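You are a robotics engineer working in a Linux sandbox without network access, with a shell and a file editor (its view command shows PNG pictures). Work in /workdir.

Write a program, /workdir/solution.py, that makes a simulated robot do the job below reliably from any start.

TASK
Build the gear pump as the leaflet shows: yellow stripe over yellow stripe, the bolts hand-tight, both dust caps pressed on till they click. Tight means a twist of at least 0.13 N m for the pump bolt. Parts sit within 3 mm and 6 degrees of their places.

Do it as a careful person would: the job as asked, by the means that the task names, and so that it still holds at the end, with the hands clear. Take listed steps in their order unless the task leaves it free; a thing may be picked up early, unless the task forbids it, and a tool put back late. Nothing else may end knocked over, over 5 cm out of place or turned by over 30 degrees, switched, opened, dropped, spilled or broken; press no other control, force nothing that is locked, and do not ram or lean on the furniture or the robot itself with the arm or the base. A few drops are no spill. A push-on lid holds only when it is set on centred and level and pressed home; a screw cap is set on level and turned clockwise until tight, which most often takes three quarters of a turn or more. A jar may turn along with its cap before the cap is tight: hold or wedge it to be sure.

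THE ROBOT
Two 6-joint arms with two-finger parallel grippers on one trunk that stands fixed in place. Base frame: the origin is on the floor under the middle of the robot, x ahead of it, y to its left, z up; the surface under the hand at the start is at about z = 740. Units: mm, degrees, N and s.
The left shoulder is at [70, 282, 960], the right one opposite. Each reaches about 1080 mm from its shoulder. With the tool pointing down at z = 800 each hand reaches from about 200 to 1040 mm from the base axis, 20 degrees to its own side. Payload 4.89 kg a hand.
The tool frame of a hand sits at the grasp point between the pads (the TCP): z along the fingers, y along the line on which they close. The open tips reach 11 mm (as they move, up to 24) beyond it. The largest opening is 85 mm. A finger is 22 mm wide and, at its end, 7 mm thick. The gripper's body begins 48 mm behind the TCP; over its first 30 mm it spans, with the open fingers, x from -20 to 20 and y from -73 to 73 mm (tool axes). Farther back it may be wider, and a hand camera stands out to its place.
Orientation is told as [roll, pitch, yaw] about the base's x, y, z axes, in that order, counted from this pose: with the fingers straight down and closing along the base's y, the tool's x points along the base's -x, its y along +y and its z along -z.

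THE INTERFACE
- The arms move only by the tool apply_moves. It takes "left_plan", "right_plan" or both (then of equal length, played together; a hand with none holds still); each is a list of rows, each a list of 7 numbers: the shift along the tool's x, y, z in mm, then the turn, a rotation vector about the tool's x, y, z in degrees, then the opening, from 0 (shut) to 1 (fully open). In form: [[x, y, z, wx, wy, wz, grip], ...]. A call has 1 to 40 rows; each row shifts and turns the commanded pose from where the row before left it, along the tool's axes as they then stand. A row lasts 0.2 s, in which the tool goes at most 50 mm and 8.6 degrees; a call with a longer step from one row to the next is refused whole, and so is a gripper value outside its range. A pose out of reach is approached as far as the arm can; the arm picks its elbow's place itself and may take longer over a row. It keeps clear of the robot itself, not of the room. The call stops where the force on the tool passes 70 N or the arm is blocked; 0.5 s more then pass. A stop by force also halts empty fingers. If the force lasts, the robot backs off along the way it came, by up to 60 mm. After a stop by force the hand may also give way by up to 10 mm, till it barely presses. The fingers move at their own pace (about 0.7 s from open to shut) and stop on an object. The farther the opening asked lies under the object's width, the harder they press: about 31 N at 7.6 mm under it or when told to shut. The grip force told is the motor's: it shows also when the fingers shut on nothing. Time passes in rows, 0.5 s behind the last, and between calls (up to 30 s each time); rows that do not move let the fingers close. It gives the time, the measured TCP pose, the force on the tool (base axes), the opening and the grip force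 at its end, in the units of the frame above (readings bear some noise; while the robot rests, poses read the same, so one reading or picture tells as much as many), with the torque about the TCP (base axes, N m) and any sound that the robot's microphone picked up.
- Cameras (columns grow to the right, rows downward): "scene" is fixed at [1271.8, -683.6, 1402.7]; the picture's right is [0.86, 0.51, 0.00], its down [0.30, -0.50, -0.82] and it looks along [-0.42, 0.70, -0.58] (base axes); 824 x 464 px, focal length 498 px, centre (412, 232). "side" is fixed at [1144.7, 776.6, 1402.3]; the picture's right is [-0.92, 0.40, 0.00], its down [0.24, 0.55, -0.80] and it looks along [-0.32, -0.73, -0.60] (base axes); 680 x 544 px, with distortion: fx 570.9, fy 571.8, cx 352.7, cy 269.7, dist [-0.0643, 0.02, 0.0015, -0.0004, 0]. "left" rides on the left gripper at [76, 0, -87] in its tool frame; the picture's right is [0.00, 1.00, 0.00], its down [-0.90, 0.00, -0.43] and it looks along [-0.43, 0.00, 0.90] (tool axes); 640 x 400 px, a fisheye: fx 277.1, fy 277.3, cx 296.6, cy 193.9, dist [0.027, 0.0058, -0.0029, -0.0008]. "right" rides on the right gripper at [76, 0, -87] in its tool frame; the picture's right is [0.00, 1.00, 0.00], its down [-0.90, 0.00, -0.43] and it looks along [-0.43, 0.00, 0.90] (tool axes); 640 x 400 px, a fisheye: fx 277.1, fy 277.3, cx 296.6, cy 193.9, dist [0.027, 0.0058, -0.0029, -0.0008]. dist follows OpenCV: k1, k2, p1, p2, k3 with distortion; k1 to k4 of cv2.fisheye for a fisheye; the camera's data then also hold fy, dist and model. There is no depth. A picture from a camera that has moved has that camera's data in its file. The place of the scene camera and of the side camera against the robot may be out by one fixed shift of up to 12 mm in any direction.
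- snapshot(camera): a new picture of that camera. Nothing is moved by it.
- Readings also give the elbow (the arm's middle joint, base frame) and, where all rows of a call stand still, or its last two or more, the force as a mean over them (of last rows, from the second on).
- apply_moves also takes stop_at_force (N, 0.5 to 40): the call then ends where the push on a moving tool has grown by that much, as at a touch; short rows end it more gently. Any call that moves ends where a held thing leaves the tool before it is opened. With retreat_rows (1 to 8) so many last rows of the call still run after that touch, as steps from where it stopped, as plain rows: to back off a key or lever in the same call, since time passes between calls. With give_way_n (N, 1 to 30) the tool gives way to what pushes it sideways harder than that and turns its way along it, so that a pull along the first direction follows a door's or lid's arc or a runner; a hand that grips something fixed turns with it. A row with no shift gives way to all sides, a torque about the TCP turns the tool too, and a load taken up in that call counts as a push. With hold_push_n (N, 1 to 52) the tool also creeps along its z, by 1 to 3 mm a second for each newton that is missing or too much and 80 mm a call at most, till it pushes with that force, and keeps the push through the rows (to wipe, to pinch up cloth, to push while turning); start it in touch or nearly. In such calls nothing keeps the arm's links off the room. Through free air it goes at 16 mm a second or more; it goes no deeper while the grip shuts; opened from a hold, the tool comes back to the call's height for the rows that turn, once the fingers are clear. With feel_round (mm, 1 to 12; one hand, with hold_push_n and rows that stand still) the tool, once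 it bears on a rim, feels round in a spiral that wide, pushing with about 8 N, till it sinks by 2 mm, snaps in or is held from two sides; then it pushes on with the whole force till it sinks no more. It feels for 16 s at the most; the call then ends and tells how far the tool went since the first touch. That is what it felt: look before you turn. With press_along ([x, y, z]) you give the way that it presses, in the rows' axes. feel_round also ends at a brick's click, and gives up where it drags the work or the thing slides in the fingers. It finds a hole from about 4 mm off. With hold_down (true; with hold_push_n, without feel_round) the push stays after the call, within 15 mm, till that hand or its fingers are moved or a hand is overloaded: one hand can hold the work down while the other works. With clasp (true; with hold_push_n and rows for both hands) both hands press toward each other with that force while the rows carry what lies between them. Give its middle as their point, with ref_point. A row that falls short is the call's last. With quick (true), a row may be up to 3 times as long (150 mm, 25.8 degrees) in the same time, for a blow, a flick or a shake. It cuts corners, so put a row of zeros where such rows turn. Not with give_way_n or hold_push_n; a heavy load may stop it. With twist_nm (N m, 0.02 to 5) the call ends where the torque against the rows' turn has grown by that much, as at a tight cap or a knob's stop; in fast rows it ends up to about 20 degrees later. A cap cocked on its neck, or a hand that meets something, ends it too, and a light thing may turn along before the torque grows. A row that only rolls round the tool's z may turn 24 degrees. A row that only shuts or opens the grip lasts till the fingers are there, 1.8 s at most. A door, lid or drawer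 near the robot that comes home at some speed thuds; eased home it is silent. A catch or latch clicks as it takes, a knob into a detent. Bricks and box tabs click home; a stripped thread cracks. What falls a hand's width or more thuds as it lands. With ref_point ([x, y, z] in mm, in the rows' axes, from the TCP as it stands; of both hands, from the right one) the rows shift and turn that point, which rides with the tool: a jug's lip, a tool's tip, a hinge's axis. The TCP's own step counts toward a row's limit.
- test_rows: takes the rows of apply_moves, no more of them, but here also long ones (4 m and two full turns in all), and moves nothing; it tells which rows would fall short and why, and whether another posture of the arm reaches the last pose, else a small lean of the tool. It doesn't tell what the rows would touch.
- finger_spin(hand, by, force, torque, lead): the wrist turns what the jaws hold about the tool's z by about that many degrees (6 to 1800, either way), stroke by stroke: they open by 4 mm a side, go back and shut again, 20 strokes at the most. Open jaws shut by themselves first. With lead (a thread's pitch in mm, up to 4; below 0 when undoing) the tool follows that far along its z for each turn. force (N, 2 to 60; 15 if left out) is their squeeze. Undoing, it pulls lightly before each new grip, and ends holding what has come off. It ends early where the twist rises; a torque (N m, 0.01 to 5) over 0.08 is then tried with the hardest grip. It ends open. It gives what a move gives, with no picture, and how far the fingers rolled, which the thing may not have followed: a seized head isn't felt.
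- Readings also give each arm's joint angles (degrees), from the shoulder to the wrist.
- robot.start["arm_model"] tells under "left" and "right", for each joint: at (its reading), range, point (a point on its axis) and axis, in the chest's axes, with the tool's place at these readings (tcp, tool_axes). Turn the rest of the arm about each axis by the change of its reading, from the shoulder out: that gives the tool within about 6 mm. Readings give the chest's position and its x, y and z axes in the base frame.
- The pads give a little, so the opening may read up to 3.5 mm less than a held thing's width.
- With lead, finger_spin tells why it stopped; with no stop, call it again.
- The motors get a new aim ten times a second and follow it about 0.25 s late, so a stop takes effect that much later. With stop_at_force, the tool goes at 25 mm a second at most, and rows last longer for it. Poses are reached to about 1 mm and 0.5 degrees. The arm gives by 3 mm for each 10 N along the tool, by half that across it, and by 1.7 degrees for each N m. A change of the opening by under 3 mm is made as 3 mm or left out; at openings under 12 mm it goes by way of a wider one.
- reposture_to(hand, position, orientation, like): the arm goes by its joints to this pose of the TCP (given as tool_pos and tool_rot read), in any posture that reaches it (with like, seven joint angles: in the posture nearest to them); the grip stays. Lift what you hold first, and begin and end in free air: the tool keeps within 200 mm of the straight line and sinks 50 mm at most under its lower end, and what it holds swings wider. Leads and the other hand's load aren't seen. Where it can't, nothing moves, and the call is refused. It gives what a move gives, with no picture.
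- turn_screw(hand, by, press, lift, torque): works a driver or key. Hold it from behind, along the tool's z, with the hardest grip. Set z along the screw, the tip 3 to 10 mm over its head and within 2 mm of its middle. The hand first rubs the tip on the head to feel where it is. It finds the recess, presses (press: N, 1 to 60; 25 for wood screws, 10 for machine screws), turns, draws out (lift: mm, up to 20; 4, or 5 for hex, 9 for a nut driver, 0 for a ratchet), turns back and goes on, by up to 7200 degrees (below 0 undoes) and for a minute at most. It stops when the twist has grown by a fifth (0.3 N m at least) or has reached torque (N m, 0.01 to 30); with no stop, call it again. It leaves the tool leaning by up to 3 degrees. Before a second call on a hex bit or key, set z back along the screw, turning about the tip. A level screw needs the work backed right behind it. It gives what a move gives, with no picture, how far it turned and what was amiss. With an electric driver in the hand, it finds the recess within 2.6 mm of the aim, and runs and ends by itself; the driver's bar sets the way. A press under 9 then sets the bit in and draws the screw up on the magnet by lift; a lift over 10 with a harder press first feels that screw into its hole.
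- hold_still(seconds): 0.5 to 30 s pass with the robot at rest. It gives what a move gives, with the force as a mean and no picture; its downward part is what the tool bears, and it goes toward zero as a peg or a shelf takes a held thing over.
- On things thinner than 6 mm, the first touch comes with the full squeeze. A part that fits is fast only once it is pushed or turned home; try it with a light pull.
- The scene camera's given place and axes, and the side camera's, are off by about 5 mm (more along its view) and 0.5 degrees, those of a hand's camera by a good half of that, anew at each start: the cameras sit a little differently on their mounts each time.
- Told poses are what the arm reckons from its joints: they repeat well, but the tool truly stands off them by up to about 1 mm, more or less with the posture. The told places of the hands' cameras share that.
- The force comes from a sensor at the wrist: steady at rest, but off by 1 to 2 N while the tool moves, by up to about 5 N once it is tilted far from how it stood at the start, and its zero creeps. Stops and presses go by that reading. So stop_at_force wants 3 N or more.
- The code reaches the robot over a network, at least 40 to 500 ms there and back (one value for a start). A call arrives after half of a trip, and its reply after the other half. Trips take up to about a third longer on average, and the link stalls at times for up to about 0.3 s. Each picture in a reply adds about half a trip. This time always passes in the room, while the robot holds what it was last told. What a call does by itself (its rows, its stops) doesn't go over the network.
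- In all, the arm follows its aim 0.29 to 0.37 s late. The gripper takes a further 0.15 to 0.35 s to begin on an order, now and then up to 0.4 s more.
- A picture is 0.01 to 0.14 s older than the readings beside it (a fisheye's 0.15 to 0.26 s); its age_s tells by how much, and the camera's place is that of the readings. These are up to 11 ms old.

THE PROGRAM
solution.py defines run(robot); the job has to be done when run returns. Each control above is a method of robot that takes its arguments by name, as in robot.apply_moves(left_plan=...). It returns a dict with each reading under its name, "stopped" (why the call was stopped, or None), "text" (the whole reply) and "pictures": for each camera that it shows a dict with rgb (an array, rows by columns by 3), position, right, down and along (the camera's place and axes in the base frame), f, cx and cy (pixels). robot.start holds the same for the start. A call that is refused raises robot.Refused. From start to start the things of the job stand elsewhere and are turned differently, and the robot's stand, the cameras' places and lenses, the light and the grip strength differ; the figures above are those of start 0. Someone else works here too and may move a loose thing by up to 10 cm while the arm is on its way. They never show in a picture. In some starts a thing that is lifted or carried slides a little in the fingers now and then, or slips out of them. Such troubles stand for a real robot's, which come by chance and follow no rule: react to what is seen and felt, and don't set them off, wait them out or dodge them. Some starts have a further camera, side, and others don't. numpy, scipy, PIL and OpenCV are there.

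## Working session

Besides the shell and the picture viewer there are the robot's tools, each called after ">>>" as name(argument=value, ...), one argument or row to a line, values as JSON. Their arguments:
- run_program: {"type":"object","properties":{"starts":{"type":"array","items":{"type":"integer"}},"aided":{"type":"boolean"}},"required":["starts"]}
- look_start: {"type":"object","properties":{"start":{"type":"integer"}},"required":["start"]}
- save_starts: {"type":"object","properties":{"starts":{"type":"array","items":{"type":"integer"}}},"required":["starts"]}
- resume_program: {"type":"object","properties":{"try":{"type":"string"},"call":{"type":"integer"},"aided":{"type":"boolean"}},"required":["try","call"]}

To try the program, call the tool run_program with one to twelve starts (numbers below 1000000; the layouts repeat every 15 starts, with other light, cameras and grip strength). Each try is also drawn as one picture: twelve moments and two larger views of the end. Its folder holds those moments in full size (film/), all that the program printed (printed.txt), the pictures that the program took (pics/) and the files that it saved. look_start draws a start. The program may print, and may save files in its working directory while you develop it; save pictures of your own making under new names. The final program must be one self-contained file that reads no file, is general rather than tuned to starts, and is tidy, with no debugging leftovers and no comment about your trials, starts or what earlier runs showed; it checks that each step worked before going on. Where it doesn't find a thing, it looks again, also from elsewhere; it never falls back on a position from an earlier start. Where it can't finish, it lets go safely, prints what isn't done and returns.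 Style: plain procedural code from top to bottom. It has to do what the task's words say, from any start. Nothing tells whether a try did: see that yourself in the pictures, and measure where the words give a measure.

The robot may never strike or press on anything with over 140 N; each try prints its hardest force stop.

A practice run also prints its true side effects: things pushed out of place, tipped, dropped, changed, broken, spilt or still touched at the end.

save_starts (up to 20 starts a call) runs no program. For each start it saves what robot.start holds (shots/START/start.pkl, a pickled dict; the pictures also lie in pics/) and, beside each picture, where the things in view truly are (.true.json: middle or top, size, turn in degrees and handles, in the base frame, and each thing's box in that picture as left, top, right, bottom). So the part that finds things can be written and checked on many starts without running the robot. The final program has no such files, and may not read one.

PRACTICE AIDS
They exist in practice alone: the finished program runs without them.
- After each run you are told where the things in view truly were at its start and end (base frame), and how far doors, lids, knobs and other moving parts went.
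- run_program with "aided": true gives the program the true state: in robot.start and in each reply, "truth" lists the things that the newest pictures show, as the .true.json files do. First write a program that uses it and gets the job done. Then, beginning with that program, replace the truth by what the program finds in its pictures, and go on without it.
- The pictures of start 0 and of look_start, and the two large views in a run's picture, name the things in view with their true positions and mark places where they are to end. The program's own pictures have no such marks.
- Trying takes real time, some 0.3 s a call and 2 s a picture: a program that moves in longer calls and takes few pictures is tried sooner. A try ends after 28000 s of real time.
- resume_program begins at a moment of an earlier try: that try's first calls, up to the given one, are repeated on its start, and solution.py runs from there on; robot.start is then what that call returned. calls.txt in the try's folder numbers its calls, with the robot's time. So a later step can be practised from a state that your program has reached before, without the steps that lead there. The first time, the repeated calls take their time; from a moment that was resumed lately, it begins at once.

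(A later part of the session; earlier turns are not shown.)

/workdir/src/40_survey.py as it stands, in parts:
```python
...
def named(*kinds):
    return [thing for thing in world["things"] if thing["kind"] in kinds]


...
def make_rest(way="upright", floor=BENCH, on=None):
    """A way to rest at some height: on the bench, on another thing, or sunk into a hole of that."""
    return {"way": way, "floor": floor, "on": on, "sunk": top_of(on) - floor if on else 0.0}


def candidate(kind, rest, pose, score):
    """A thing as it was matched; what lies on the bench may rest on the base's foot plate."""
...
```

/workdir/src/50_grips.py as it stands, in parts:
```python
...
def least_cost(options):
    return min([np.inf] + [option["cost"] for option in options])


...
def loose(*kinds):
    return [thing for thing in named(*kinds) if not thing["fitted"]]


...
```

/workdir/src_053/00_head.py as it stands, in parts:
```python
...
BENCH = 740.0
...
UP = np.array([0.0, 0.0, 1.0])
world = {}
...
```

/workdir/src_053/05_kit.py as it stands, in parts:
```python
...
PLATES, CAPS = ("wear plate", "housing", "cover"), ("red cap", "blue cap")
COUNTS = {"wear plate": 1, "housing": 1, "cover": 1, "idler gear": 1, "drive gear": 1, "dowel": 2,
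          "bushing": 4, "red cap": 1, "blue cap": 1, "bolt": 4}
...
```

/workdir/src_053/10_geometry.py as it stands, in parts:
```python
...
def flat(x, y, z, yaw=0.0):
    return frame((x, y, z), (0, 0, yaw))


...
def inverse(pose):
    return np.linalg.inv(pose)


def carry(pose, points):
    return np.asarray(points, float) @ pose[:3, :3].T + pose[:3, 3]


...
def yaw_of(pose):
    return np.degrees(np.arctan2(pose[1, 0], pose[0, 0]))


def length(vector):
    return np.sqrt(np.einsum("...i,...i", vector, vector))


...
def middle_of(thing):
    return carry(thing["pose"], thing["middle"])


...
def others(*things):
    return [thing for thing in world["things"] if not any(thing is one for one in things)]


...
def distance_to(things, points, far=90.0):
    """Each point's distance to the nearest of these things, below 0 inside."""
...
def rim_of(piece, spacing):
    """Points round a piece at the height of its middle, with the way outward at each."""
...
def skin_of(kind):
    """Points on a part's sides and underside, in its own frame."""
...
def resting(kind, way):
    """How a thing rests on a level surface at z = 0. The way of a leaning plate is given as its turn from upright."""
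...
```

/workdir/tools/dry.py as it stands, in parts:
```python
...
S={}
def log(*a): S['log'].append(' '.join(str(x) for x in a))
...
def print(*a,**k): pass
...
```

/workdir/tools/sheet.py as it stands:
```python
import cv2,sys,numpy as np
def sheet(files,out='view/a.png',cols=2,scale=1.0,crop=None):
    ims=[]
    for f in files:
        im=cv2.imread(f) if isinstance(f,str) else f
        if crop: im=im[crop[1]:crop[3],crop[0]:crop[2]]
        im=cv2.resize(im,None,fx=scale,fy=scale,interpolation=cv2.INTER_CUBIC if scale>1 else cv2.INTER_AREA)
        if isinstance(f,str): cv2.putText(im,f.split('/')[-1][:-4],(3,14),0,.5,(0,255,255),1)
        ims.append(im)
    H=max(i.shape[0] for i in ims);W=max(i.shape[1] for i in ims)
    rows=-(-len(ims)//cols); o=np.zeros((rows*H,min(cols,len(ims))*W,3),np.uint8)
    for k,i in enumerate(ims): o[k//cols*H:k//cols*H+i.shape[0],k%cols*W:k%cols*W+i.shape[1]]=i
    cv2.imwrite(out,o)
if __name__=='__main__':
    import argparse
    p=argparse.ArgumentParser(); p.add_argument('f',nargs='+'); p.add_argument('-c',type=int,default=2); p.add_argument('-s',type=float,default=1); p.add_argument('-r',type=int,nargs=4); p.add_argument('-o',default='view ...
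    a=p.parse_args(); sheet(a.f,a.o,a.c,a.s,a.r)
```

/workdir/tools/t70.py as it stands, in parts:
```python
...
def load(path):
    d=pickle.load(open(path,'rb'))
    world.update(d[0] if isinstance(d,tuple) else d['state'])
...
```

```bash
cd /workdir && for f in runs/0[2-5]*/log.txt; do grep -H -A1 "passed its limit" $f | cut -c1-190 | sed 's/(the readings.*//' ; done | head -70; echo; grep -l "hand is caught" runs/0[4-5]*/log.txt | while read f; do grep -H -B2 "hand is caught" $f | cut -c1-170; done | grep -B2 "finish_part" | head -40
```

```text
runs/021_start0/log.txt:  74     98    !! apply_moves stopped: stopped in row 7 (left hand): the force on the tool passed its limit at 91 N 
runs/021_start0/log.txt-  74    100 skip the arm was stopped on its way
runs/031_start53/log.txt: 802   1660    !! apply_moves stopped: stopped in row 27 (right hand): the force on the tool passed its limit at 86 N 
runs/031_start53/log.txt- 802   1670   TROUBLE the arm was stopped on its way @ place_part>search_everywhere>confirm>looks_at>travel
runs/031_start58/log.txt: 426    834    !! apply_moves stopped: stopped in row 1 (left hand): the force on the tool passed its limit at 70 N 
runs/031_start58/log.txt- 426    835    gripped 19.2 [ 2.5 -0.4  3.1]
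runs/051_start158/log.txt: 277    608    !! apply_moves stopped: stopped in row 10 (right hand): the force on the tool passed its limit at 70 N 
runs/051_start158/log.txt- 277    611    touch right over 0.3
runs/051_start164/log.txt: 590   1768    !! apply_moves stopped: stopped in row 17 (right hand): the force on the tool passed its limit at 70 N 
runs/051_start164/log.txt- 590   1772    ease down stopped [ 3.39  4.44 -1.64] [0.5 0.3 0.9]
runs/054_start197/log.txt: 242    485    !! apply_moves stopped: stopped in row 10 (right hand): the force on the tool passed its limit at 70 N 
runs/054_start197/log.txt- 242    488    touch right over 0.1

runs/052_start175/log.txt- 289    685    felt left 0.2 force [ 0.   0.2 -0.6] moment [-0.14 -0.28  0.09] off [-0.42  1.08] stopped in row 25 (left hand): the force on the
runs/052_start175/log.txt- 293    696    touch left over 0.1
runs/052_start175/log.txt: 294    697   TROUBLE the hand is caught @ finish_part>finish_part>draw_back
```

```bash
cd /workdir && cp old/solution_053.py solution.py && cat tools/dry.py && ls dry | wc -l
```

```text
"""dry run of the planner with perfect senses: dry.py SEED0 COUNT"""
import sys,os,traceback,io
os.environ['OMP_NUM_THREADS']=os.environ['OPENBLAS_NUM_THREADS']='1'
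exec(open('/workdir/tools/dev.py').read())
S={}
def log(*a): S['log'].append(' '.join(str(x) for x in a))
def true_near(t): return ''
def log_trouble():
    tb=traceback.extract_tb(sys.exc_info()[2]); text=str(sys.exc_info()[1])+' @ '+'>'.join(f.name for f in tb[1:])
    if sys.exc_info()[0] is not Trouble: text+=' CRASH '+traceback.format_exc()
    log('TROUBLE',text)
    if 'left the fingers' not in text: S['troubles'].append((len(STEPS)-len(world['steps']),text))
_print=print
def print(*a,**k): pass
def tool_pose(hand): return world['aim'][hand].copy()
def opening(hand):
    if world['held'] and hand==world['busy'] and not S.get('dropped'): return world['held']['grip']['width']
    return world['grip'][hand]
def holds(hand,width): return not S.get('dropped')
def force_on(hand): return np.zeros(3)
def look(hand): return {'eye':carry(world['aim'][hand],CAMERA_PLACE)}
def eye_of(view): return view['eye']
def fit_resting(thing,*a,**k): return thing['pose'],1.0
def check_hold(hand): pass
def press_home(*a): return True
def free_pose(thing,pose):
    pts=carry(pose,skin_of(thing['kind'])); low,high=world['bench']
    return distance_to(others(thing),pts).min()>0.3 and (pts[:,:2]>low+40).all() and (pts[:,:2]<high-40).all()
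def scatter(thing,centre):
    kind=thing['kind']
    for i in range(400):
        way='upright' if kind in PLATES else 'lying' if kind in('dowel','bolt') or 'gear' in kind else R.choice(['lying','upright']+['upside down']*(kind in CAPS))
        xy=centre[:2]+R.normal(0,(15 if kind in PLATES else 35)+i/4,2)
        pose=candidate(kind,make_rest(way),flat(*xy,BENCH,R.uniform(0,360))@resting(kind,way),1)['pose']
        if free_pose(thing,raised(pose,0.5)): break
    return dict(make_rest(str(way)),pose=pose)
def play(hand,poses,**o):
    caller=sys._getframe(1).f_code.co_name
    if caller=='travel' and world['held'] and R.uniform()<S['slip']:
        k=R.integers(len(poses)); world['aim'][hand]=poses[k]; S['dropped']=True
        t=world['held']['thing']; t['true']=scatter(t,carry(poses[k]@world['held']['pose'],t['middle']))
        log('SLIP',t['kind'],t['true']['way'],t['true']['pose'][:3,3])
        raise Trouble('the %s has left the fingers'%t['kind'])
    if caller in('travel','glide','draw_back') and not within_ranges(joints_for(hand,np.array(poses[-1:]))+0).all(): log('OUT OF RANGE',caller)
    world['aim'][hand]=poses[-1]; S['rows']+=len(poses)
    return True
def feel(hand,pose,push,step=3.0):
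    caller=sys._getframe(1).f_code.co_name; left=0.0
    if caller=='touch_top': left=4.0 if S.pop('tight',0) else 10.0
    if caller=='drag' and push==4: left=7.0
    world['aim'][hand]=raised(pose,left); return left
def work_in(hand,goal,slack,beyond):
    world['aim'][hand]=goal@inverse(world['held']['pose']); return True
def tighten(step):
    hand,tool=over_part(step,29,height_of('bolt')-BOLT_TRAVEL-6,(0,2,4),range(0,360,15))
    world['aim'][hand]=tool; draw_back(hand,10); S['tight']=1; return True
def follow_cover(thing):
    hand=world['busy']; looks_at(carry(seat_pose(hand,STEPS[10]),(0,0,28)),75,1,[hand])
    world['cover shift']=flat(*R.normal(0,.6,2),0,R.normal(0,.5)); return True
def spot(thing,view):
    if not thing['on'] and R.uniform()<S['someone']:
        for i in range(50):
            pose=shifted(thing['pose'],ring(R.uniform(30,100),1,R.uniform(0,360))[0])
            if all(free_pose(thing,thing['pose']*(1-s)+pose*s) for s in(.25,.5,.75,1)): thing['pose']=pose; log('SOMEONE',thing['kind'],pose[:3,3]); break
    elif not thing['on']: thing['pose']=shifted(thing['pose'],R.normal(0,.4,3)*(1,1,0))
    return True
def search_near(thing):
    S['dropped']=False
    world['things']=others(thing)
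    try:
        looks_round(thing,200)
        thing.update(thing.pop('true',{}),confirmed=True)
        looks_round(thing,90)
    finally:
        thing.update(thing.pop('true',{}),confirmed=True); world['things'].append(thing)
    return thing
def search_everywhere(kind): return None
MAPS=sorted(glob.glob('/workdir/runs/04[46]_*/wmap.pkl')+glob.glob('/workdir/runs/04[7-9]_*/wmap.pkl'))
def one(seed):
    global R
    R=np.random.default_rng(seed); path=MAPS[seed%len(MAPS)] if not os.environ.get('MAP') else os.environ['MAP']
    world.update(pickle.load(open(path,'rb'))[0]); world['reply']={'stopped':None}
    S.clear(); S.update(log=[],troubles=[],slip=0.06,someone=0.02,rows=0)
    if any(len(named(k))<n for k,n in COUNTS.items()): _print(seed,path[14:26],'incomplete map'); return
    p=world['pump']['left']; true=flat(round(p[0,3]/10)*10,round(p[1,3]/10)*10,BENCH,round(yaw_of(p)/90)*90)
    world['pump']={h:true@flat(*R.normal(0,.65,3),R.normal(0,.15)) for h in SIDE}; named('base')[0]['pose']=world['pump']['left']
    for t in world['things']:
        if t['kind'] not in('base','rail','leaflet','leaflet foot') and not t.get('on'): t['pose']=shifted(t['pose'],R.normal(0,.6,3)*(1,1,0))
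    t0=time.process_time(); end='ok'
    try:
        fetch_early()
        while world['steps']:
            log('STEP',len(STEPS)-len(world['steps'])); n=len(S['log']); state=pickle.dumps({k:v for k,v in world.items()})
            do_step(world['steps'][0]); world['steps'].pop(0)
        if not any(attempt(put_leaflet_back) for _ in range(4)): raise Trouble('leaflet')
        clear_the_hands()
        if world['busy']: end='FAIL hands'
    except Exception as e:
        log_trouble(); end='FAIL %d %s'%(len(STEPS)-len(world['steps']),e)
    plans=sum(l.startswith('  plan') for l in S['log']); slips=sum(l.startswith(('SLIP','SOMEONE')) for l in S['log'])
    _print(seed,path[14:26],end,'plans',plans,'events',slips,'cpu %.0f'%(time.process_time()-t0),sorted(set(S['troubles']))[:4],flush=True)
    open('/workdir/dry/%d.txt'%seed,'w').write(path+'\n'+'\n'.join(S['log'])); pickle.dump(dict(world),open('/workdir/dry/%d.pkl'%seed,'wb'))
os.makedirs('/workdir/dry',exist_ok=True)
if __name__=='__main__':
    for seed in range(int(sys.argv[1]),int(sys.argv[1])+int(sys.argv[2])): one(seed)
257
```

```bash
cd /workdir && cat > tools/t120.py <<'E'
exec(open('/workdir/tools/dev.py').read())
import re
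maps={}
for p in sorted(glob.glob('/workdir/runs/05[1-4]_*/wmap.pkl')+glob.glob('/workdir/runs/046_*/wmap.pkl')):
    maps[int(re.search(r'start(\d+)',p).group(1))%15]=p
rows={}
for lay in range(15):
    world.update(pickle.load(open(maps[lay],'rb'))[0])
    P=world['pump']['left']
    for t in world['things']:
        if t['kind'] in COUNTS and not t['on'] and t['floor']==BENCH:
            pts=carry(t['pose'],skin_of(t['kind']))
            big=[o for o in others(t) if o['kind'] not in COUNTS and o['kind']!='base']
            base=named('base')[0]
            body=dict(base,pieces=base['pieces'][:1])
            loc=carry(inverse(P),pts); dbase=np.hypot(np.maximum(abs(loc[:,0])-54,0),np.maximum(abs(loc[:,1])-29,0)).min()
            rows.setdefault(t['kind'],[]).append((lay,*carry(inverse(P),middle_of(t))[:2],*middle_of(t)[:2],distance_to(big,pts,200.).min(),dbase,distance_to([o for o in others(t) if o['kind'] in COUNTS],pts,200.).min()))
for k,r in rows.items():
    r=np.array(r); print(k,len(r),'pumpX %.0f..%.0f mean %.0f sd %.0f'%(r[:,1].min(),r[:,1].max(),r[:,1].mean(),r[:,1].std()),'| pumpY %.0f..%.0f mean %.0f sd %.0f'%(r[:,2].min(),r[:,2].max(),r[:,2].mean(),r[:,2].std()),'| x %.0f..%.0f'%(r[:,3].min(),r[:,3].max()),'| min gaps big',np.sort(r[:,5])[:3].round(),'base',np.sort(r[:,6])[:3].round(),'parts',np.sort(r[:,7])[:3].round())
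pickle.dump((maps,rows),open('/workdir/data/layouts.pkl','wb'))
E
python tools/t120.py
```

```text
housing 15 pumpX -93..223 mean 123 sd 76 | pumpY -226..-14 mean -130 sd 56 | x 652..1085 | min gaps big [24. 64. 96.] base [41. 60. 67.] parts [21. 22. 30.]
cover 15 pumpX 42..432 mean 327 sd 96 | pumpY -172..278 mean 3 sd 140 | x 776..1118 | min gaps big [27. 42. 42.] base [ 86. 113. 179.] parts [26. 29. 30.]
red cap 15 pumpX -11..463 mean 214 sd 107 | pumpY -90..182 mean 59 sd 100 | x 678..896 | min gaps big [22. 25. 28.] base [ 52.  64. 135.] parts [29. 36. 42.]
blue cap 15 pumpX -24..307 mean 162 sd 93 | pumpY -176..231 mean 39 sd 110 | x 628..983 | min gaps big [22. 32. 35.] base [52. 77. 83.] parts [24. 25. 29.]
bushing 60 pumpX -404..185 mean -149 sd 109 | pumpY -253..261 mean 20 sd 140 | x 587..1103 | min gaps big [10. 16. 16.] base [30. 52. 54.] parts [22. 24. 28.]
bolt 60 pumpX -169..481 mean 171 sd 168 | pumpY -165..214 mean 55 sd 108 | x 646..1024 | min gaps big [2. 4. 4.] base [16. 16. 22.] parts [21. 22. 27.]
drive gear 15 pumpX -437..53 mean -156 sd 121 | pumpY -214..162 mean -12 sd 100 | x 626..916 | min gaps big [ 9. 35. 38.] base [23. 66. 67.] parts [30. 39. 44.]
```

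```bash
cd /workdir && python - <<'E'
s=open('tools/dry.py').read()
s=s.replace('''    t0=time.process_time(); end='ok'
''','''    if os.environ.get('FRESH'): fresh(path); S.update(slip=0.0,someone=0.0)
    t0=time.process_time(); end='ok'
''')
s=s.replace('''def one(seed):
''','''def fresh(path):
    import re
    maps,rows=pickle.load(open('/workdir/data/layouts.pkl','rb'))
    typ=lambda lay: lay in(2,4,5,10,13)
    mine=typ(int(re.search(r'start(\\d+)',path).group(1))%15)
    parts=[t for t in world['things'] if t['kind'] in COUNTS and not t['on'] and t['floor']==BENCH]
    world['things']=others(*parts); P=world['pump']['left']
    for t in sorted(parts,key=lambda t:t['kind'] not in PLATES):
        kind=t['kind']; seen=np.array([r for r in rows[kind] if typ(r[0])==mine])
        reach=max(min(np.hypot(r[3]-60,r[4]-420*s) for s in(1,-1)) for k in rows for r in rows[k] if (k in PLATES)==(kind in PLATES))
        while True:
            xy=carry(P,(*(seen[R.integers(len(seen)),1:3]+R.normal(0,55,2)),0))[:2]
            pose=candidate(kind,make_rest(t['way']),flat(*xy,BENCH,R.uniform(0,360))@resting(kind,t['way']),1)['pose']
            pts=carry(pose,skin_of(kind)); loc=carry(inverse(P),pts)
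            dbase=np.hypot(np.maximum(abs(loc[:,0])-54,0),np.maximum(abs(loc[:,1])-29,0)).min()
            onplate=np.hypot(np.maximum(abs(loc[:,0])-85,0),np.maximum(abs(loc[:,1])-50,0)).min()<1
            if (580<xy[0]<1125 and min(np.hypot(xy[0]-60,xy[1]-420*s) for s in(1,-1))<reach+5 and dbase>15 and (kind=='bolt' or not onplate)
                and distance_to([o for o in world['things'] if o['kind'] not in COUNTS and o['kind']!='base'],pts).min()>(2 if kind=='bolt' else 20 if kind in PLATES else 8)
                and distance_to(named(*COUNTS),pts).min()>20): break
        t['pose']=pose; world['things'].append(t); log('FRESH',kind,middle_of(t),yaw_of(pose))
def one(seed):
''')
s=s.replace('''MAPS=sorted(glob.glob('/workdir/runs/04[46]_*/wmap.pkl')+glob.glob('/workdir/runs/04[7-9]_*/wmap.pkl'))''','''MAPS=sorted(glob.glob('/workdir/runs/05[124]_*/wmap.pkl'))''')
open('tools/dry.py','w').write(s)
E
(FRESH=1 nohup python tools/dry.py 1000 40 > dry/fresh_a.out 2>&1 &) ; (FRESH=1 nohup python tools/dry.py 1040 40 > dry/fresh_b.out 2>&1 &) ; sleep 560; cat dry/fresh_a.out dry/fresh_b.out | cut -c1-260
```

```text
1000 054_start195 ok plans 20 events 0 cpu 96 []
1001 054_start196 ok plans 21 events 0 cpu 121 []
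1002 054_start197 ok plans 22 events 0 cpu 104 []
1003 054_start198 ok plans 19 events 0 cpu 83 []
1040 054_start199 ok plans 19 events 0 cpu 92 []
1041 054_start200 ok plans 18 events 0 cpu 79 []
1042 054_start201 ok plans 35 events 0 cpu 194 []
1043 054_start202 ok plans 20 events 0 cpu 88 []
1044 051_start155 ok plans 18 events 0 cpu 71 []
```

```bash
cd /workdir && sleep 575; cat dry/fresh_a.out dry/fresh_b.out | grep -v "\[\]$" | cut -c1-360; cat dry/fresh_?.out | wc -l
```

```text
1004 054_start199 FAIL 0 too many attempts at the bushing plans 2 events 0 cpu 151 [(0, 'no grip on the bushing @ move_part'), (0, 'no grip on the bushing @ place_part>move_part'), (0, 'too many attempts at the bushing @ do_step')]
1047 051_start158 FAIL 11 too many attempts at the bolt plans 14 events 0 cpu 122 [(0, 'no grip on the bolt @ move_part'), (11, 'no grip on the bolt @ place_part>move_part'), (11, 'too many attempts at the bolt @ do_step')]
1048 051_start159 FAIL 11 too many attempts at the bolt plans 14 events 0 cpu 158 [(0, 'no grip on the bolt @ move_part'), (11, 'no grip on the bolt @ place_part>move_part'), (11, 'too many attempts at the bolt @ do_step')]
20
```

```bash
cd /workdir && sleep 575; cat dry/fresh_a.out dry/fresh_b.out | grep -v "\[\]$" | cut -c1-360; cat dry/fresh_?.out | wc -l; awk '$5>26' dry/fresh_?.out | cut -c1-100
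```

```text
1004 054_start199 FAIL 0 too many attempts at the bushing plans 2 events 0 cpu 151 [(0, 'no grip on the bushing @ move_part'), (0, 'no grip on the bushing @ place_part>move_part'), (0, 'too many attempts at the bushing @ do_step')]
1047 051_start158 FAIL 11 too many attempts at the bolt plans 14 events 0 cpu 122 [(0, 'no grip on the bolt @ move_part'), (11, 'no grip on the bolt @ place_part>move_part'), (11, 'too many attempts at the bolt @ do_step')]
1048 051_start159 FAIL 11 too many attempts at the bolt plans 14 events 0 cpu 158 [(0, 'no grip on the bolt @ move_part'), (11, 'no grip on the bolt @ place_part>move_part'), (11, 'too many attempts at the bolt @ do_step')]
30
1004 054_start199 FAIL 0 too many attempts at the bushing plans 2 events 0 cpu 151 [(0, 'no grip on 
1011 051_start158 ok plans 35 events 0 cpu 173 []
1042 054_start201 ok plans 35 events 0 cpu 194 []
1046 051_start157 ok plans 35 events 0 cpu 221 []
1047 051_start158 FAIL 11 too many attempts at the bolt plans 14 events 0 cpu 122 [(0, 'no grip on t
1048 051_start159 FAIL 11 too many attempts at the bolt plans 14 events 0 cpu 158 [(0, 'no grip on t
1053 051_start164 ok plans 33 events 0 cpu 196 []
```

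```bash
cd /workdir && cat > tools/t121.py <<'E'
"""draws a dry run's end state: t121.py SEED..."""
exec(open('/workdir/tools/dev.py').read())
tiles=[]
for seed in sys.argv[1:]:
    world.update(pickle.load(open('/workdir/dry/%s.pkl'%seed,'rb')))
    im=np.full((560,760,3),255,np.uint8)
    px=lambda p:np.c_[380-p[:,1]*0.55,560-(p[:,0]-380)*0.62].round().astype(np.int32)
    for t in sorted(world['things'],key=lambda t:t['kind'] in COUNTS):
        for piece in t['pieces']:
            pts=carry(t['pose'],np.vstack([rim_of(piece,6)[0]+e*piece['half'][2]*UP for e in(1,-1)]))
            col=(0,0,255) if t['kind'] in COUNTS and not t['fitted'] else (0,150,0) if t['fitted'] else (120,120,120)
            cv2.polylines(im,[cv2.convexHull(px(pts))],True,col,1)
        if t['kind'] in COUNTS and not t['fitted']:
            cv2.putText(im,t['kind'][:4]+' %d,%d'%tuple(middle_of(t)[:2]),tuple(px(middle_of(t)[None])[0]+8),0,0.35,(200,0,0),1)
    cv2.putText(im,seed,(5,20),0,0.7,(0,0,0),2); tiles.append(im)
while len(tiles)%2: tiles.append(0*tiles[0]+255)
cv2.imwrite('/workdir/view/dry.png',np.vstack([np.hstack(tiles[i:i+2]) for i in range(0,len(tiles),2)]))
E
python tools/t121.py 1004 1047 1048; for s in 1004 1047 1048; do echo == $s; grep -v "close in\|gripped\|slip\|touch\|STEP\|cover\b.*share" dry/$s.txt | cut -c1-150 | uniq -c | head -30; done; echo; grep "plan" dry/1011.txt | head -16 | cut -c1-150;  grep "plan" dry/1042.txt | head -16 | cut -c1-150
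```

```text
== 1004
      1 /workdir/runs/054_start199/wmap.pkl
      1 FRESH housing [ 651.99 -116.99  751.  ] -159.6453714564367
      1 FRESH cover [1078.41 -375.26  761.  ] 2.775111045839917
      1 FRESH red cap [ 873.98 -330.    749.  ] -20.483219168128237
      1 FRESH blue cap [989.67  53.3  749.  ] 76.67526291197862
      1 FRESH bushing [889.62 174.94 750.  ] 166.3126339771371
      1 FRESH bushing [992.4  232.83 750.  ] -169.0980258919422
      1 FRESH bushing [1019.26  276.06  750.  ] -34.67655174985523
      1 FRESH bushing [613.63 296.69 750.  ] 33.99192287296926
      1 FRESH bolt [890.85 -83.22 747.78] -167.3269421255593
      1 FRESH bolt [840.17  87.75 751.25] -163.4031270071252
      1 FRESH bolt [ 792.09 -121.72  747.78] 114.37719523662965
      1 FRESH bolt [ 731.05 -244.77  747.78] 126.75770747645714
      1 FRESH drive gear [668.13 266.26 790.  ] 148.55132337508124
      1 TROUBLE no grip on the bushing @ move_part
      1   plan bolt [840.17  87.75 751.25] lying fetch left tilt 15 cost 6.0 lying [620.   12.  744.6]
      1   plan bolt [890.85 -83.22 747.78] lying fetch right tilt 20 cost 9.3 lying [ 620.  -488.   744.6]
      6 TROUBLE no grip on the bushing @ move_part
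      6 TROUBLE no grip on the bushing @ place_part>move_part
      1 TROUBLE too many attempts at the bushing @ do_step
== 1047
      1 /workdir/runs/051_start158/wmap.pkl
      1 FRESH housing [950.08  36.52 751.  ] 78.55813066462134
      1 FRESH cover [1090.1  -163.83  761.  ] 79.81153742990786
      1 FRESH red cap [883.31 258.78 749.  ] -6.665165031769159
      1 FRESH blue cap [667.86  21.97 749.  ] 77.85303722438893
      1 FRESH bushing [ 991.61 -188.49  750.  ] 137.10149198565728
      1 FRESH bushing [ 968.58 -275.11  750.  ] 72.87500283947683
      1 FRESH bushing [ 981.62 -145.65  750.  ] -92.57580598409251
      1 FRESH bushing [ 630.45 -392.04  750.  ] 45.26205506216303
      1 FRESH bolt [ 885.49 -295.64  747.78] -169.13298794175685
      1 FRESH bolt [756.12 276.3  747.78] -161.06054536206972
      1 FRESH bolt [851.61 319.22 747.78] 19.981287649298903
      1 FRESH bolt [1092.48  184.5   747.78] -58.12272239058187
      1 FRESH drive gear [ 641.34 -313.45  790.  ] -68.28770609973138
      1   plan cover [1090.1  -163.83  761.  ] upright slide_leaflet right tilt 35 cost 14.5  [  5.13 109.88   0.  ]
      1    slid [(array([  5.13, 109.88,   0.  ]), '1.00'), (array([ 2.57, 54.94,  0.  ]), '1.00'), (array([0., 0., 0.]), '1.00')]
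      7 TROUBLE no grip on the bolt @ move_part
      1   plan bushing [ 630.45 -392.04  750.  ] upright fit right tilt 0 cost 1.5  [ 859.72 -115.1   790.38]
      1   plan bushing [ 968.58 -275.11  750.  ] upright fit right tilt 20 cost 1.8  [859.62 -84.1  790.38]
      1   plan dowel [ 749.42 -240.51  799.  ] upright fit right tilt 0 cost 1.4  [ 859.82 -145.6   790.38]
      1   plan dowel [ 749.42 -279.51  799.  ] upright fit right tilt 20 cost 1.6  [859.52 -53.6  790.38]
      1   plan wear plate [ 838.7  -390.12  753.  ] upright fit right tilt 36 cost 3.2  [859.67 -99.6  802.38]
      1   plan idler gear [ 750.92 -330.51  813.  ] upright fit right tilt 20 cost 0.5  [859.62 -84.1  792.38]
      1   plan drive gear [ 641.34 -313.45  790.  ] upright fit right tilt 20 cost 0.7  [ 859.72 -115.1   754.38]
      1   plan housing [950.08  36.52 751.  ] upright fetch left tilt 30 cost 8.6 upright [ 720. -125.  740.]
      1   plan housing [ 720. -125.  751.] upright fit right tilt 20 cost 1.5  [859.67 -99.6  810.38]
      1   plan bushing [ 991.61 -188.49  750.  ] upright fit right tilt 36 cost 2.1  [ 859.72 -115.1   832.38]
      1   plan bushing [ 981.62 -145.65  750.  ] upright fit right tilt 36 cost 2.2  [859.62 -84.1  832.38]
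      1   plan cover [1090.1  -163.83  761.  ] upright fetch right tilt 54 cost 6.5 upright [ 620. -450.  740.]
      1   plan cover [ 620. -450.  761.] upright fit right tilt 20 cost 0.9  [859.67 -99.6  833.08]
== 1048
      1 /workdir/runs/051_start159/wmap.pkl
      1 FRESH housing [1009.18  105.3   751.  ] -78.36206730335253
      1 FRESH cover [898.51 336.28 761.  ] -33.15768511677304
      1 FRESH red cap [669.7  299.84 749.  ] 165.95205901511972
      1 FRESH blue cap [769.81  68.77 749.  ] -141.4352725789732
      1 FRESH bushing [ 883.89 -150.7   750.  ] -164.41799919047813
      1 FRESH bushing [927.19 -13.32 750.  ] 43.638216660841415
      1 FRESH bushing [1067.27 -211.87  750.  ] -138.3343382577818
      1 FRESH bushing [1004.92 -158.38  750.  ] 136.91977612483407
      1 FRESH bolt [1095.57  512.15  747.78] -50.40494692077832
      1 FRESH bolt [923.52 552.4  747.78] -21.38660300378006
      1 FRESH bolt [1000.96  438.73  747.78] 156.31618722419705
      1 FRESH bolt [731.66 275.26 747.78] 105.87768991375899
      1 FRESH drive gear [ 955.88 -150.79  790.  ] -150.62192217482635
      1   plan housing [1009.18  105.3   751.  ] upright fetch left tilt 30 cost 6.3 upright [720. 450. 740.]
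      1   plan bolt [731.66 275.26 747.78] lying sweep left tilt 8 cost 10.1  [-34.82 -60.72   0.  ]
      1    shove: moved 0.3 0.0 
      7 TROUBLE no grip on the bolt @ move_part
      1   plan bushing [ 883.89 -150.7   750.  ] upright fit right tilt 10 cost 1.9  [859.3   34.2  790.21]
      1   plan bushing [1067.27 -211.87  750.  ] upright fit right tilt 36 cost 2.7  [859.27  65.2  790.21]
      1   plan dowel [749.35 -91.04 799.  ] upright fit left tilt 10 cost 1.7  [860.8    4.45 790.72]
      1   plan dowel [ 749.35 -131.54  799.  ] upright fit left tilt 20 cost 1.7  [860.53  96.45 790.72]
      1   plan wear plate [ 835.26 -233.76  753.  ] upright fit right tilt 45 cost 3.7  [859.28  49.7  802.21]
      1   plan idler gear [ 750.85 -181.04  813.  ] upright fit left tilt 28 cost 0.7  [860.62  65.95 792.72]
      1   plan drive gear [ 955.88 -150.79  790.  ] upright fit right tilt 28 cost 1.3  [859.3   34.2  754.21]
      1   plan housing [720. 450. 751.] upright fit left tilt 20 cost 1.5  [860.67  50.45 810.72]
      1   plan bushing [1004.92 -158.38  750.  ] upright fit right tilt 36 cost 2.2  [859.3   34.2  832.21]
      1   plan bushing [927.19 -13.32 750.  ] upright fit right tilt 44 cost 5.9  [859.27  65.2  832.21]
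      1   plan cover [898.51 336.28 761.  ] upright fit left tilt 10 cost 1.3  [860.67  50.45 833.42]
      1   plan bolt [701.82 223.22 747.78] lying fetch left tilt 15 cost 5.4 lying [720.  -38.  744.6]

  plan bushing [1028.14 -154.26  750.  ] upright slide_leaflet right tilt 35 cost 18.0  [  5.13 109.88   0.  ]
  plan bolt [1026.99   66.98  747.78] lying slide_leaflet left tilt 25 cost 10.3  [  -6.62 -141.85   -0.  ]
  plan bushing [1028.14 -154.26  750.  ] upright slide_leaflet right tilt 25 cost 18.0  [  6.62 141.85   0.  ]
  plan bolt [1026.99   66.98  747.78] lying slide_leaflet left tilt 25 cost 10.3  [  -6.62 -141.85   -0.  ]
  plan bushing [1028.14 -154.26  750.  ] upright slide_leaflet right tilt 25 cost 18.0  [  6.62 141.85   0.  ]
  plan bolt [1026.99   66.98  747.78] lying slide_leaflet left tilt 25 cost 10.3  [  -6.62 -141.85   -0.  ]
  plan bushing [1028.14 -154.26  750.  ] upright slide_leaflet right tilt 25 cost 18.0  [  6.62 141.85   0.  ]
  plan bolt [1026.99   66.98  747.78] lying slide_leaflet left tilt 25 cost 10.3  [  -6.62 -141.85   -0.  ]
  plan bushing [1028.14 -154.26  750.  ] upright slide_leaflet right tilt 25 cost 18.0  [  6.62 141.85   0.  ]
  plan bolt [1026.99   66.98  747.78] lying slide_leaflet left tilt 25 cost 10.3  [  -6.62 -141.85   -0.  ]
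  plan bushing [1028.14 -154.26  750.  ] upright slide_leaflet right tilt 25 cost 18.0  [  6.62 141.85   0.  ]
  plan bolt [1026.99   66.98  747.78] lying slide_leaflet left tilt 25 cost 10.3  [  -6.62 -141.85   -0.  ]
  plan bushing [ 713.53 -166.01  750.  ] upright fit right tilt 10 cost 1.6  [ 859.79 -114.51  789.71]
  plan bushing [ 718.07 -437.53  750.  ] upright fit right tilt 10 cost 2.0  [859.61 -83.51 789.71]
  plan dowel [ 749.42 -240.51  799.  ] upright fit right tilt 0 cost 1.4  [ 859.97 -145.01  789.71]
  plan dowel [ 749.42 -279.51  799.  ] upright fit right tilt 20 cost 1.6  [859.43 -53.01 789.71]
  plan bolt [1031.36  115.59  747.78] lying sweep left tilt 40 cost 66.0  [  0.13 -40.     0.  ]
  plan bolt [1031.45   85.59  747.78] lying sweep left tilt 40 cost 66.6  [  0.13 -40.     0.  ]
  plan bolt [1031.55   55.59  747.78] lying slide_leaflet left tilt 35 cost 81.8  [ -12.29 -149.5     0.  ]
  plan bolt [1031.55   55.59  747.78] lying swing_round left tilt 43 cost 9.5  [1016.47   86.16  744.6 ]
  plan bushing [1021.09  -94.67  750.  ] upright slide_leaflet right tilt 25 cost 5.4  [ 14.91 181.39  -0.  ]
  plan bolt [1041.66   57.15  747.78] lying slide_leaflet left tilt 35 cost 14.5  [ -11.63 -141.52    0.  ]
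  plan bushing [1021.09  -94.67  750.  ] upright slide_leaflet right tilt 35 cost 5.4  [ 11.63 141.52  -0.  ]
  plan bolt [1041.66   57.15  747.78] lying slide_leaflet left tilt 35 cost 14.5  [ -11.63 -141.52    0.  ]
  plan bushing [1021.09  -94.67  750.  ] upright slide_leaflet right tilt 35 cost 5.4  [ 11.63 141.52  -0.  ]
  plan bolt [1041.66   57.15  747.78] lying slide_leaflet left tilt 35 cost 14.5  [ -11.63 -141.52    0.  ]
  plan bushing [1021.09  -94.67  750.  ] upright slide_leaflet right tilt 35 cost 5.4  [ 11.63 141.52  -0.  ]
  plan bolt [1041.66   57.15  747.78] lying slide_leaflet left tilt 35 cost 14.5  [ -11.63 -141.52    0.  ]
  plan bushing [ 960.58 -156.58  750.  ] upright fit right tilt 20 cost 1.9  [859.47 -15.91 790.52]
  plan bushing [ 714.26 -107.55  750.  ] upright fit right tilt 10 cost 2.2  [859.39  15.09 790.52]
  plan dowel [ 749.45 -141.01  799.  ] upright fit right tilt 0 cost 1.6  [859.55 -46.41 790.52]
  plan dowel [ 749.45 -180.01  799.  ] upright fit right tilt 20 cost 1.7  [859.32  45.59 790.52]
```

View /workdir/view/dry.png

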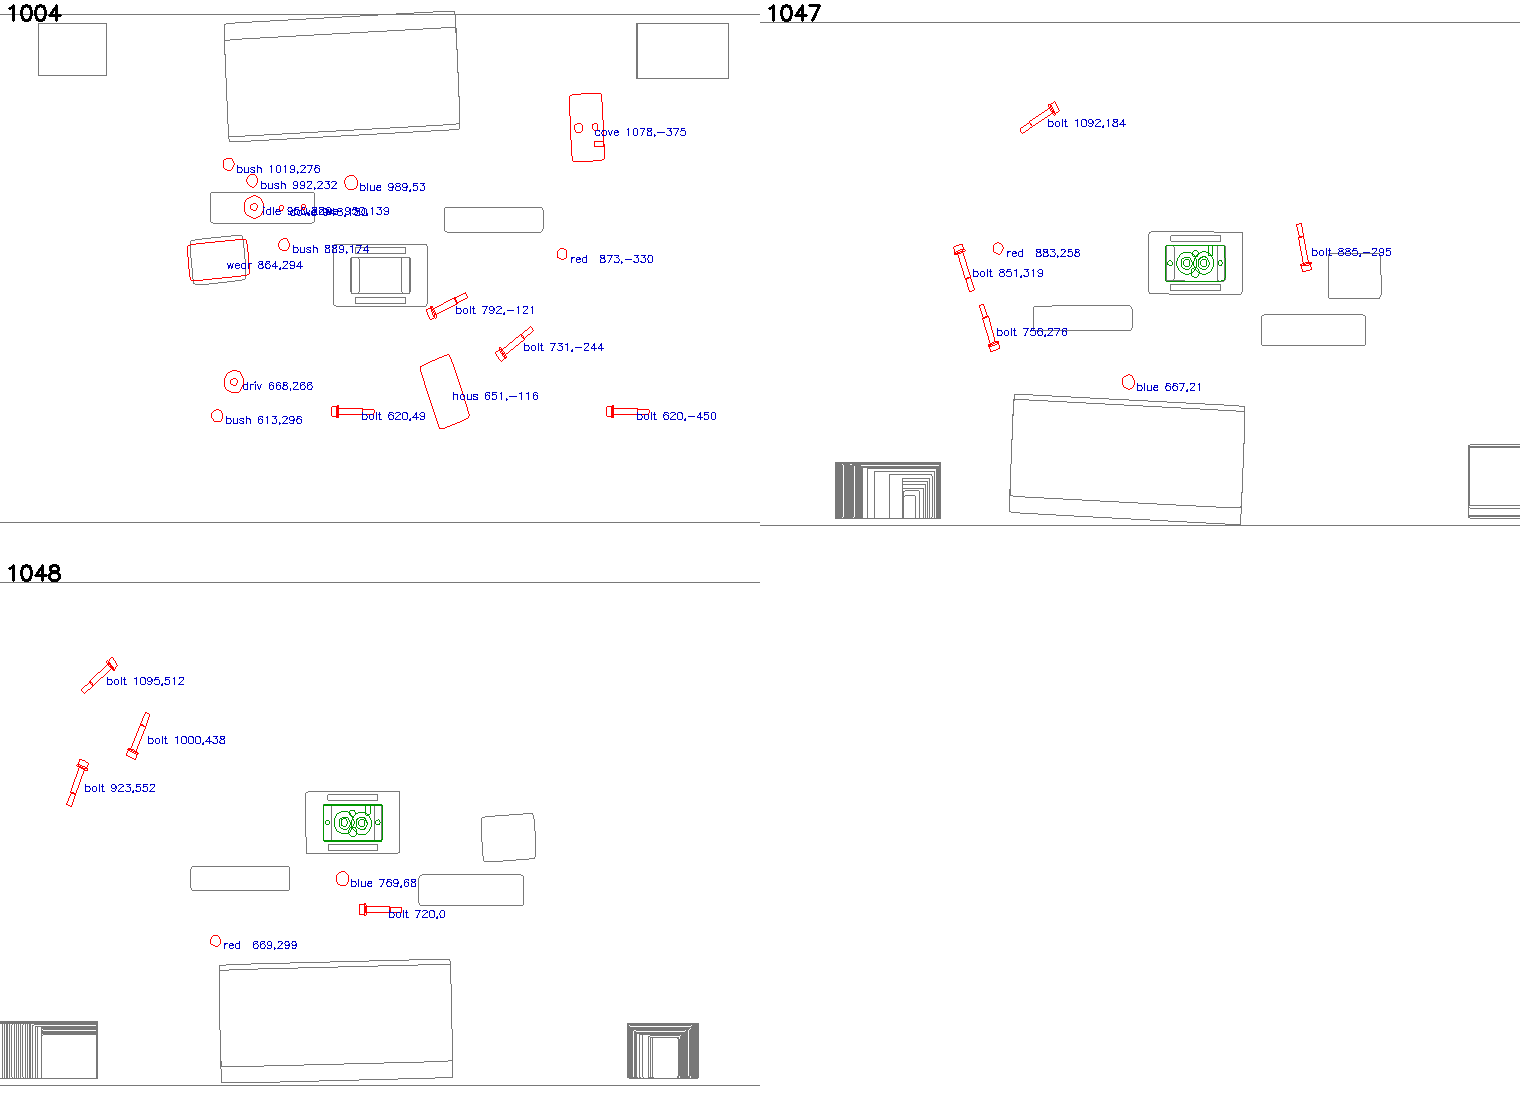

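```bash
cd /workdir && cat > tools/t122.py <<'E'
"""what blocks a part: t122.py SEED KIND X Y"""
exec(open('/workdir/tools/dev.py').read())
world.update(pickle.load(open('/workdir/dry/%s.pkl'%sys.argv[1],'rb')))
kind=sys.argv[2]; xy=np.array(sys.argv[3:5],float)
t=min(loose(kind),key=lambda t:length(middle_of(t)[:2]-xy)); alls=world['things']
def report(name):
    print(name,'pick %.1f swing %.1f drag %.1f sweep %.1f'%tuple(least_cost(f(t)) for f in(pick_options,swing_plans,drag_plans,sweep_plans)),flush=True)
report('as is')
for name,drop in (('no leaflet',('leaflet','leaflet foot')),('no clutter',('clutter',)),('no rails',('rail',)),('no rack parts',('idler gear','dowel')),('nothing',set(x['kind'] for x in alls)-{'base'})):
    world['things']=[x for x in alls if x is t or x['kind'] not in drop]; report(name)
E
python tools/t122.py 1047 bolt 1092 184; python tools/t122.py 1048 bolt 1095 512; python tools/t122.py 1004 bushing 992 232; cat dry/fresh_a.out dry/fresh_b.out | grep -v "\[\]$" | cut -c1-200; cat dry/fresh_?.out | wc -l
```

```text
as is pick inf swing inf drag inf sweep inf
no leaflet pick inf swing inf drag inf sweep inf
no clutter pick inf swing inf drag inf sweep inf
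no rails pick inf swing inf drag inf sweep inf
no rack parts pick inf swing inf drag inf sweep inf
nothing pick inf swing 8.4 drag 12.6 sweep 10.6
as is pick inf swing inf drag inf sweep inf
no leaflet pick inf swing inf drag inf sweep inf
no clutter pick 5.8 swing 7.8 drag 13.5 sweep 10.7
no rails pick inf swing inf drag inf sweep inf
no rack parts pick inf swing inf drag inf sweep inf
nothing pick 5.8 swing 7.6 drag 13.4 sweep 10.1
as is pick inf swing inf drag inf sweep inf
no leaflet pick inf swing inf drag inf sweep inf
no clutter pick inf swing inf drag inf sweep inf
no rails pick inf swing inf drag inf sweep inf
no rack parts pick inf swing inf drag inf sweep inf
nothing pick 0.6 swing inf drag inf sweep 8.6
1004 054_start199 FAIL 0 too many attempts at the bushing plans 2 events 0 cpu 151 [(0, 'no grip on the bushing @ move_part'), (0, 'no grip on the bushing @ place_part>move_part'), (0, 'too many attem
1047 051_start158 FAIL 11 too many attempts at the bolt plans 14 events 0 cpu 122 [(0, 'no grip on the bolt @ move_part'), (11, 'no grip on the bolt @ place_part>move_part'), (11, 'too many attempts a
1048 051_start159 FAIL 11 too many attempts at the bolt plans 14 events 0 cpu 158 [(0, 'no grip on the bolt @ move_part'), (11, 'no grip on the bolt @ place_part>move_part'), (11, 'too many attempts a
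32
```

```bash
cd /workdir && cmp solution.py old/solution_053.py && echo same && wc -l solution.py && ps aux | grep dry.py | head; cat dry/fresh_a.out dry/fresh_b.out | tail -80
```

```text
same
2276 solution.py
agent    20248  0.0  0.0   4320  2680 ?        S    04:48   0:00 grep dry.py
1000 054_start195 ok plans 20 events 0 cpu 96 []
1001 054_start196 ok plans 21 events 0 cpu 121 []
1002 054_start197 ok plans 22 events 0 cpu 104 []
1003 054_start198 ok plans 19 events 0 cpu 83 []
1004 054_start199 FAIL 0 too many attempts at the bushing plans 2 events 0 cpu 151 [(0, 'no grip on the bushing @ move_part'), (0, 'no grip on the bushing @ place_part>move_part'), (0, 'too many attempts at the bushing @ do_step')]
1005 054_start200 ok plans 18 events 0 cpu 67 []
1006 054_start201 ok plans 20 events 0 cpu 81 []
1007 054_start202 ok plans 18 events 0 cpu 66 []
1008 051_start155 ok plans 20 events 0 cpu 96 []
1009 051_start156 ok plans 20 events 0 cpu 81 []
1010 051_start157 ok plans 21 events 0 cpu 86 []
1011 051_start158 ok plans 35 events 0 cpu 173 []
1012 051_start159 ok plans 22 events 0 cpu 98 []
1013 051_start160 ok plans 19 events 0 cpu 69 []
1014 051_start161 ok plans 19 events 0 cpu 108 []
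1015 051_start162 ok plans 23 events 0 cpu 156 []
1016 051_start163 ok plans 19 events 0 cpu 92 []
1040 054_start199 ok plans 19 events 0 cpu 92 []
1041 054_start200 ok plans 18 events 0 cpu 79 []
1042 054_start201 ok plans 35 events 0 cpu 194 []
1043 054_start202 ok plans 20 events 0 cpu 88 []
1044 051_start155 ok plans 18 events 0 cpu 71 []
1045 051_start156 ok plans 20 events 0 cpu 74 []
1046 051_start157 ok plans 35 events 0 cpu 221 []
1047 051_start158 FAIL 11 too many attempts at the bolt plans 14 events 0 cpu 122 [(0, 'no grip on the bolt @ move_part'), (11, 'no grip on the bolt @ place_part>move_part'), (11, 'too many attempts at the bolt @ do_step')]
1048 051_start159 FAIL 11 too many attempts at the bolt plans 14 events 0 cpu 158 [(0, 'no grip on the bolt @ move_part'), (11, 'no grip on the bolt @ place_part>move_part'), (11, 'too many attempts at the bolt @ do_step')]
1049 051_start160 ok plans 18 events 0 cpu 71 []
1050 051_start161 ok plans 24 events 0 cpu 98 []
1051 051_start162 ok plans 21 events 0 cpu 112 []
1052 051_start163 ok plans 19 events 0 cpu 78 []
1053 051_start164 ok plans 33 events 0 cpu 196 []
1054 051_start165 ok plans 20 events 0 cpu 120 []
```

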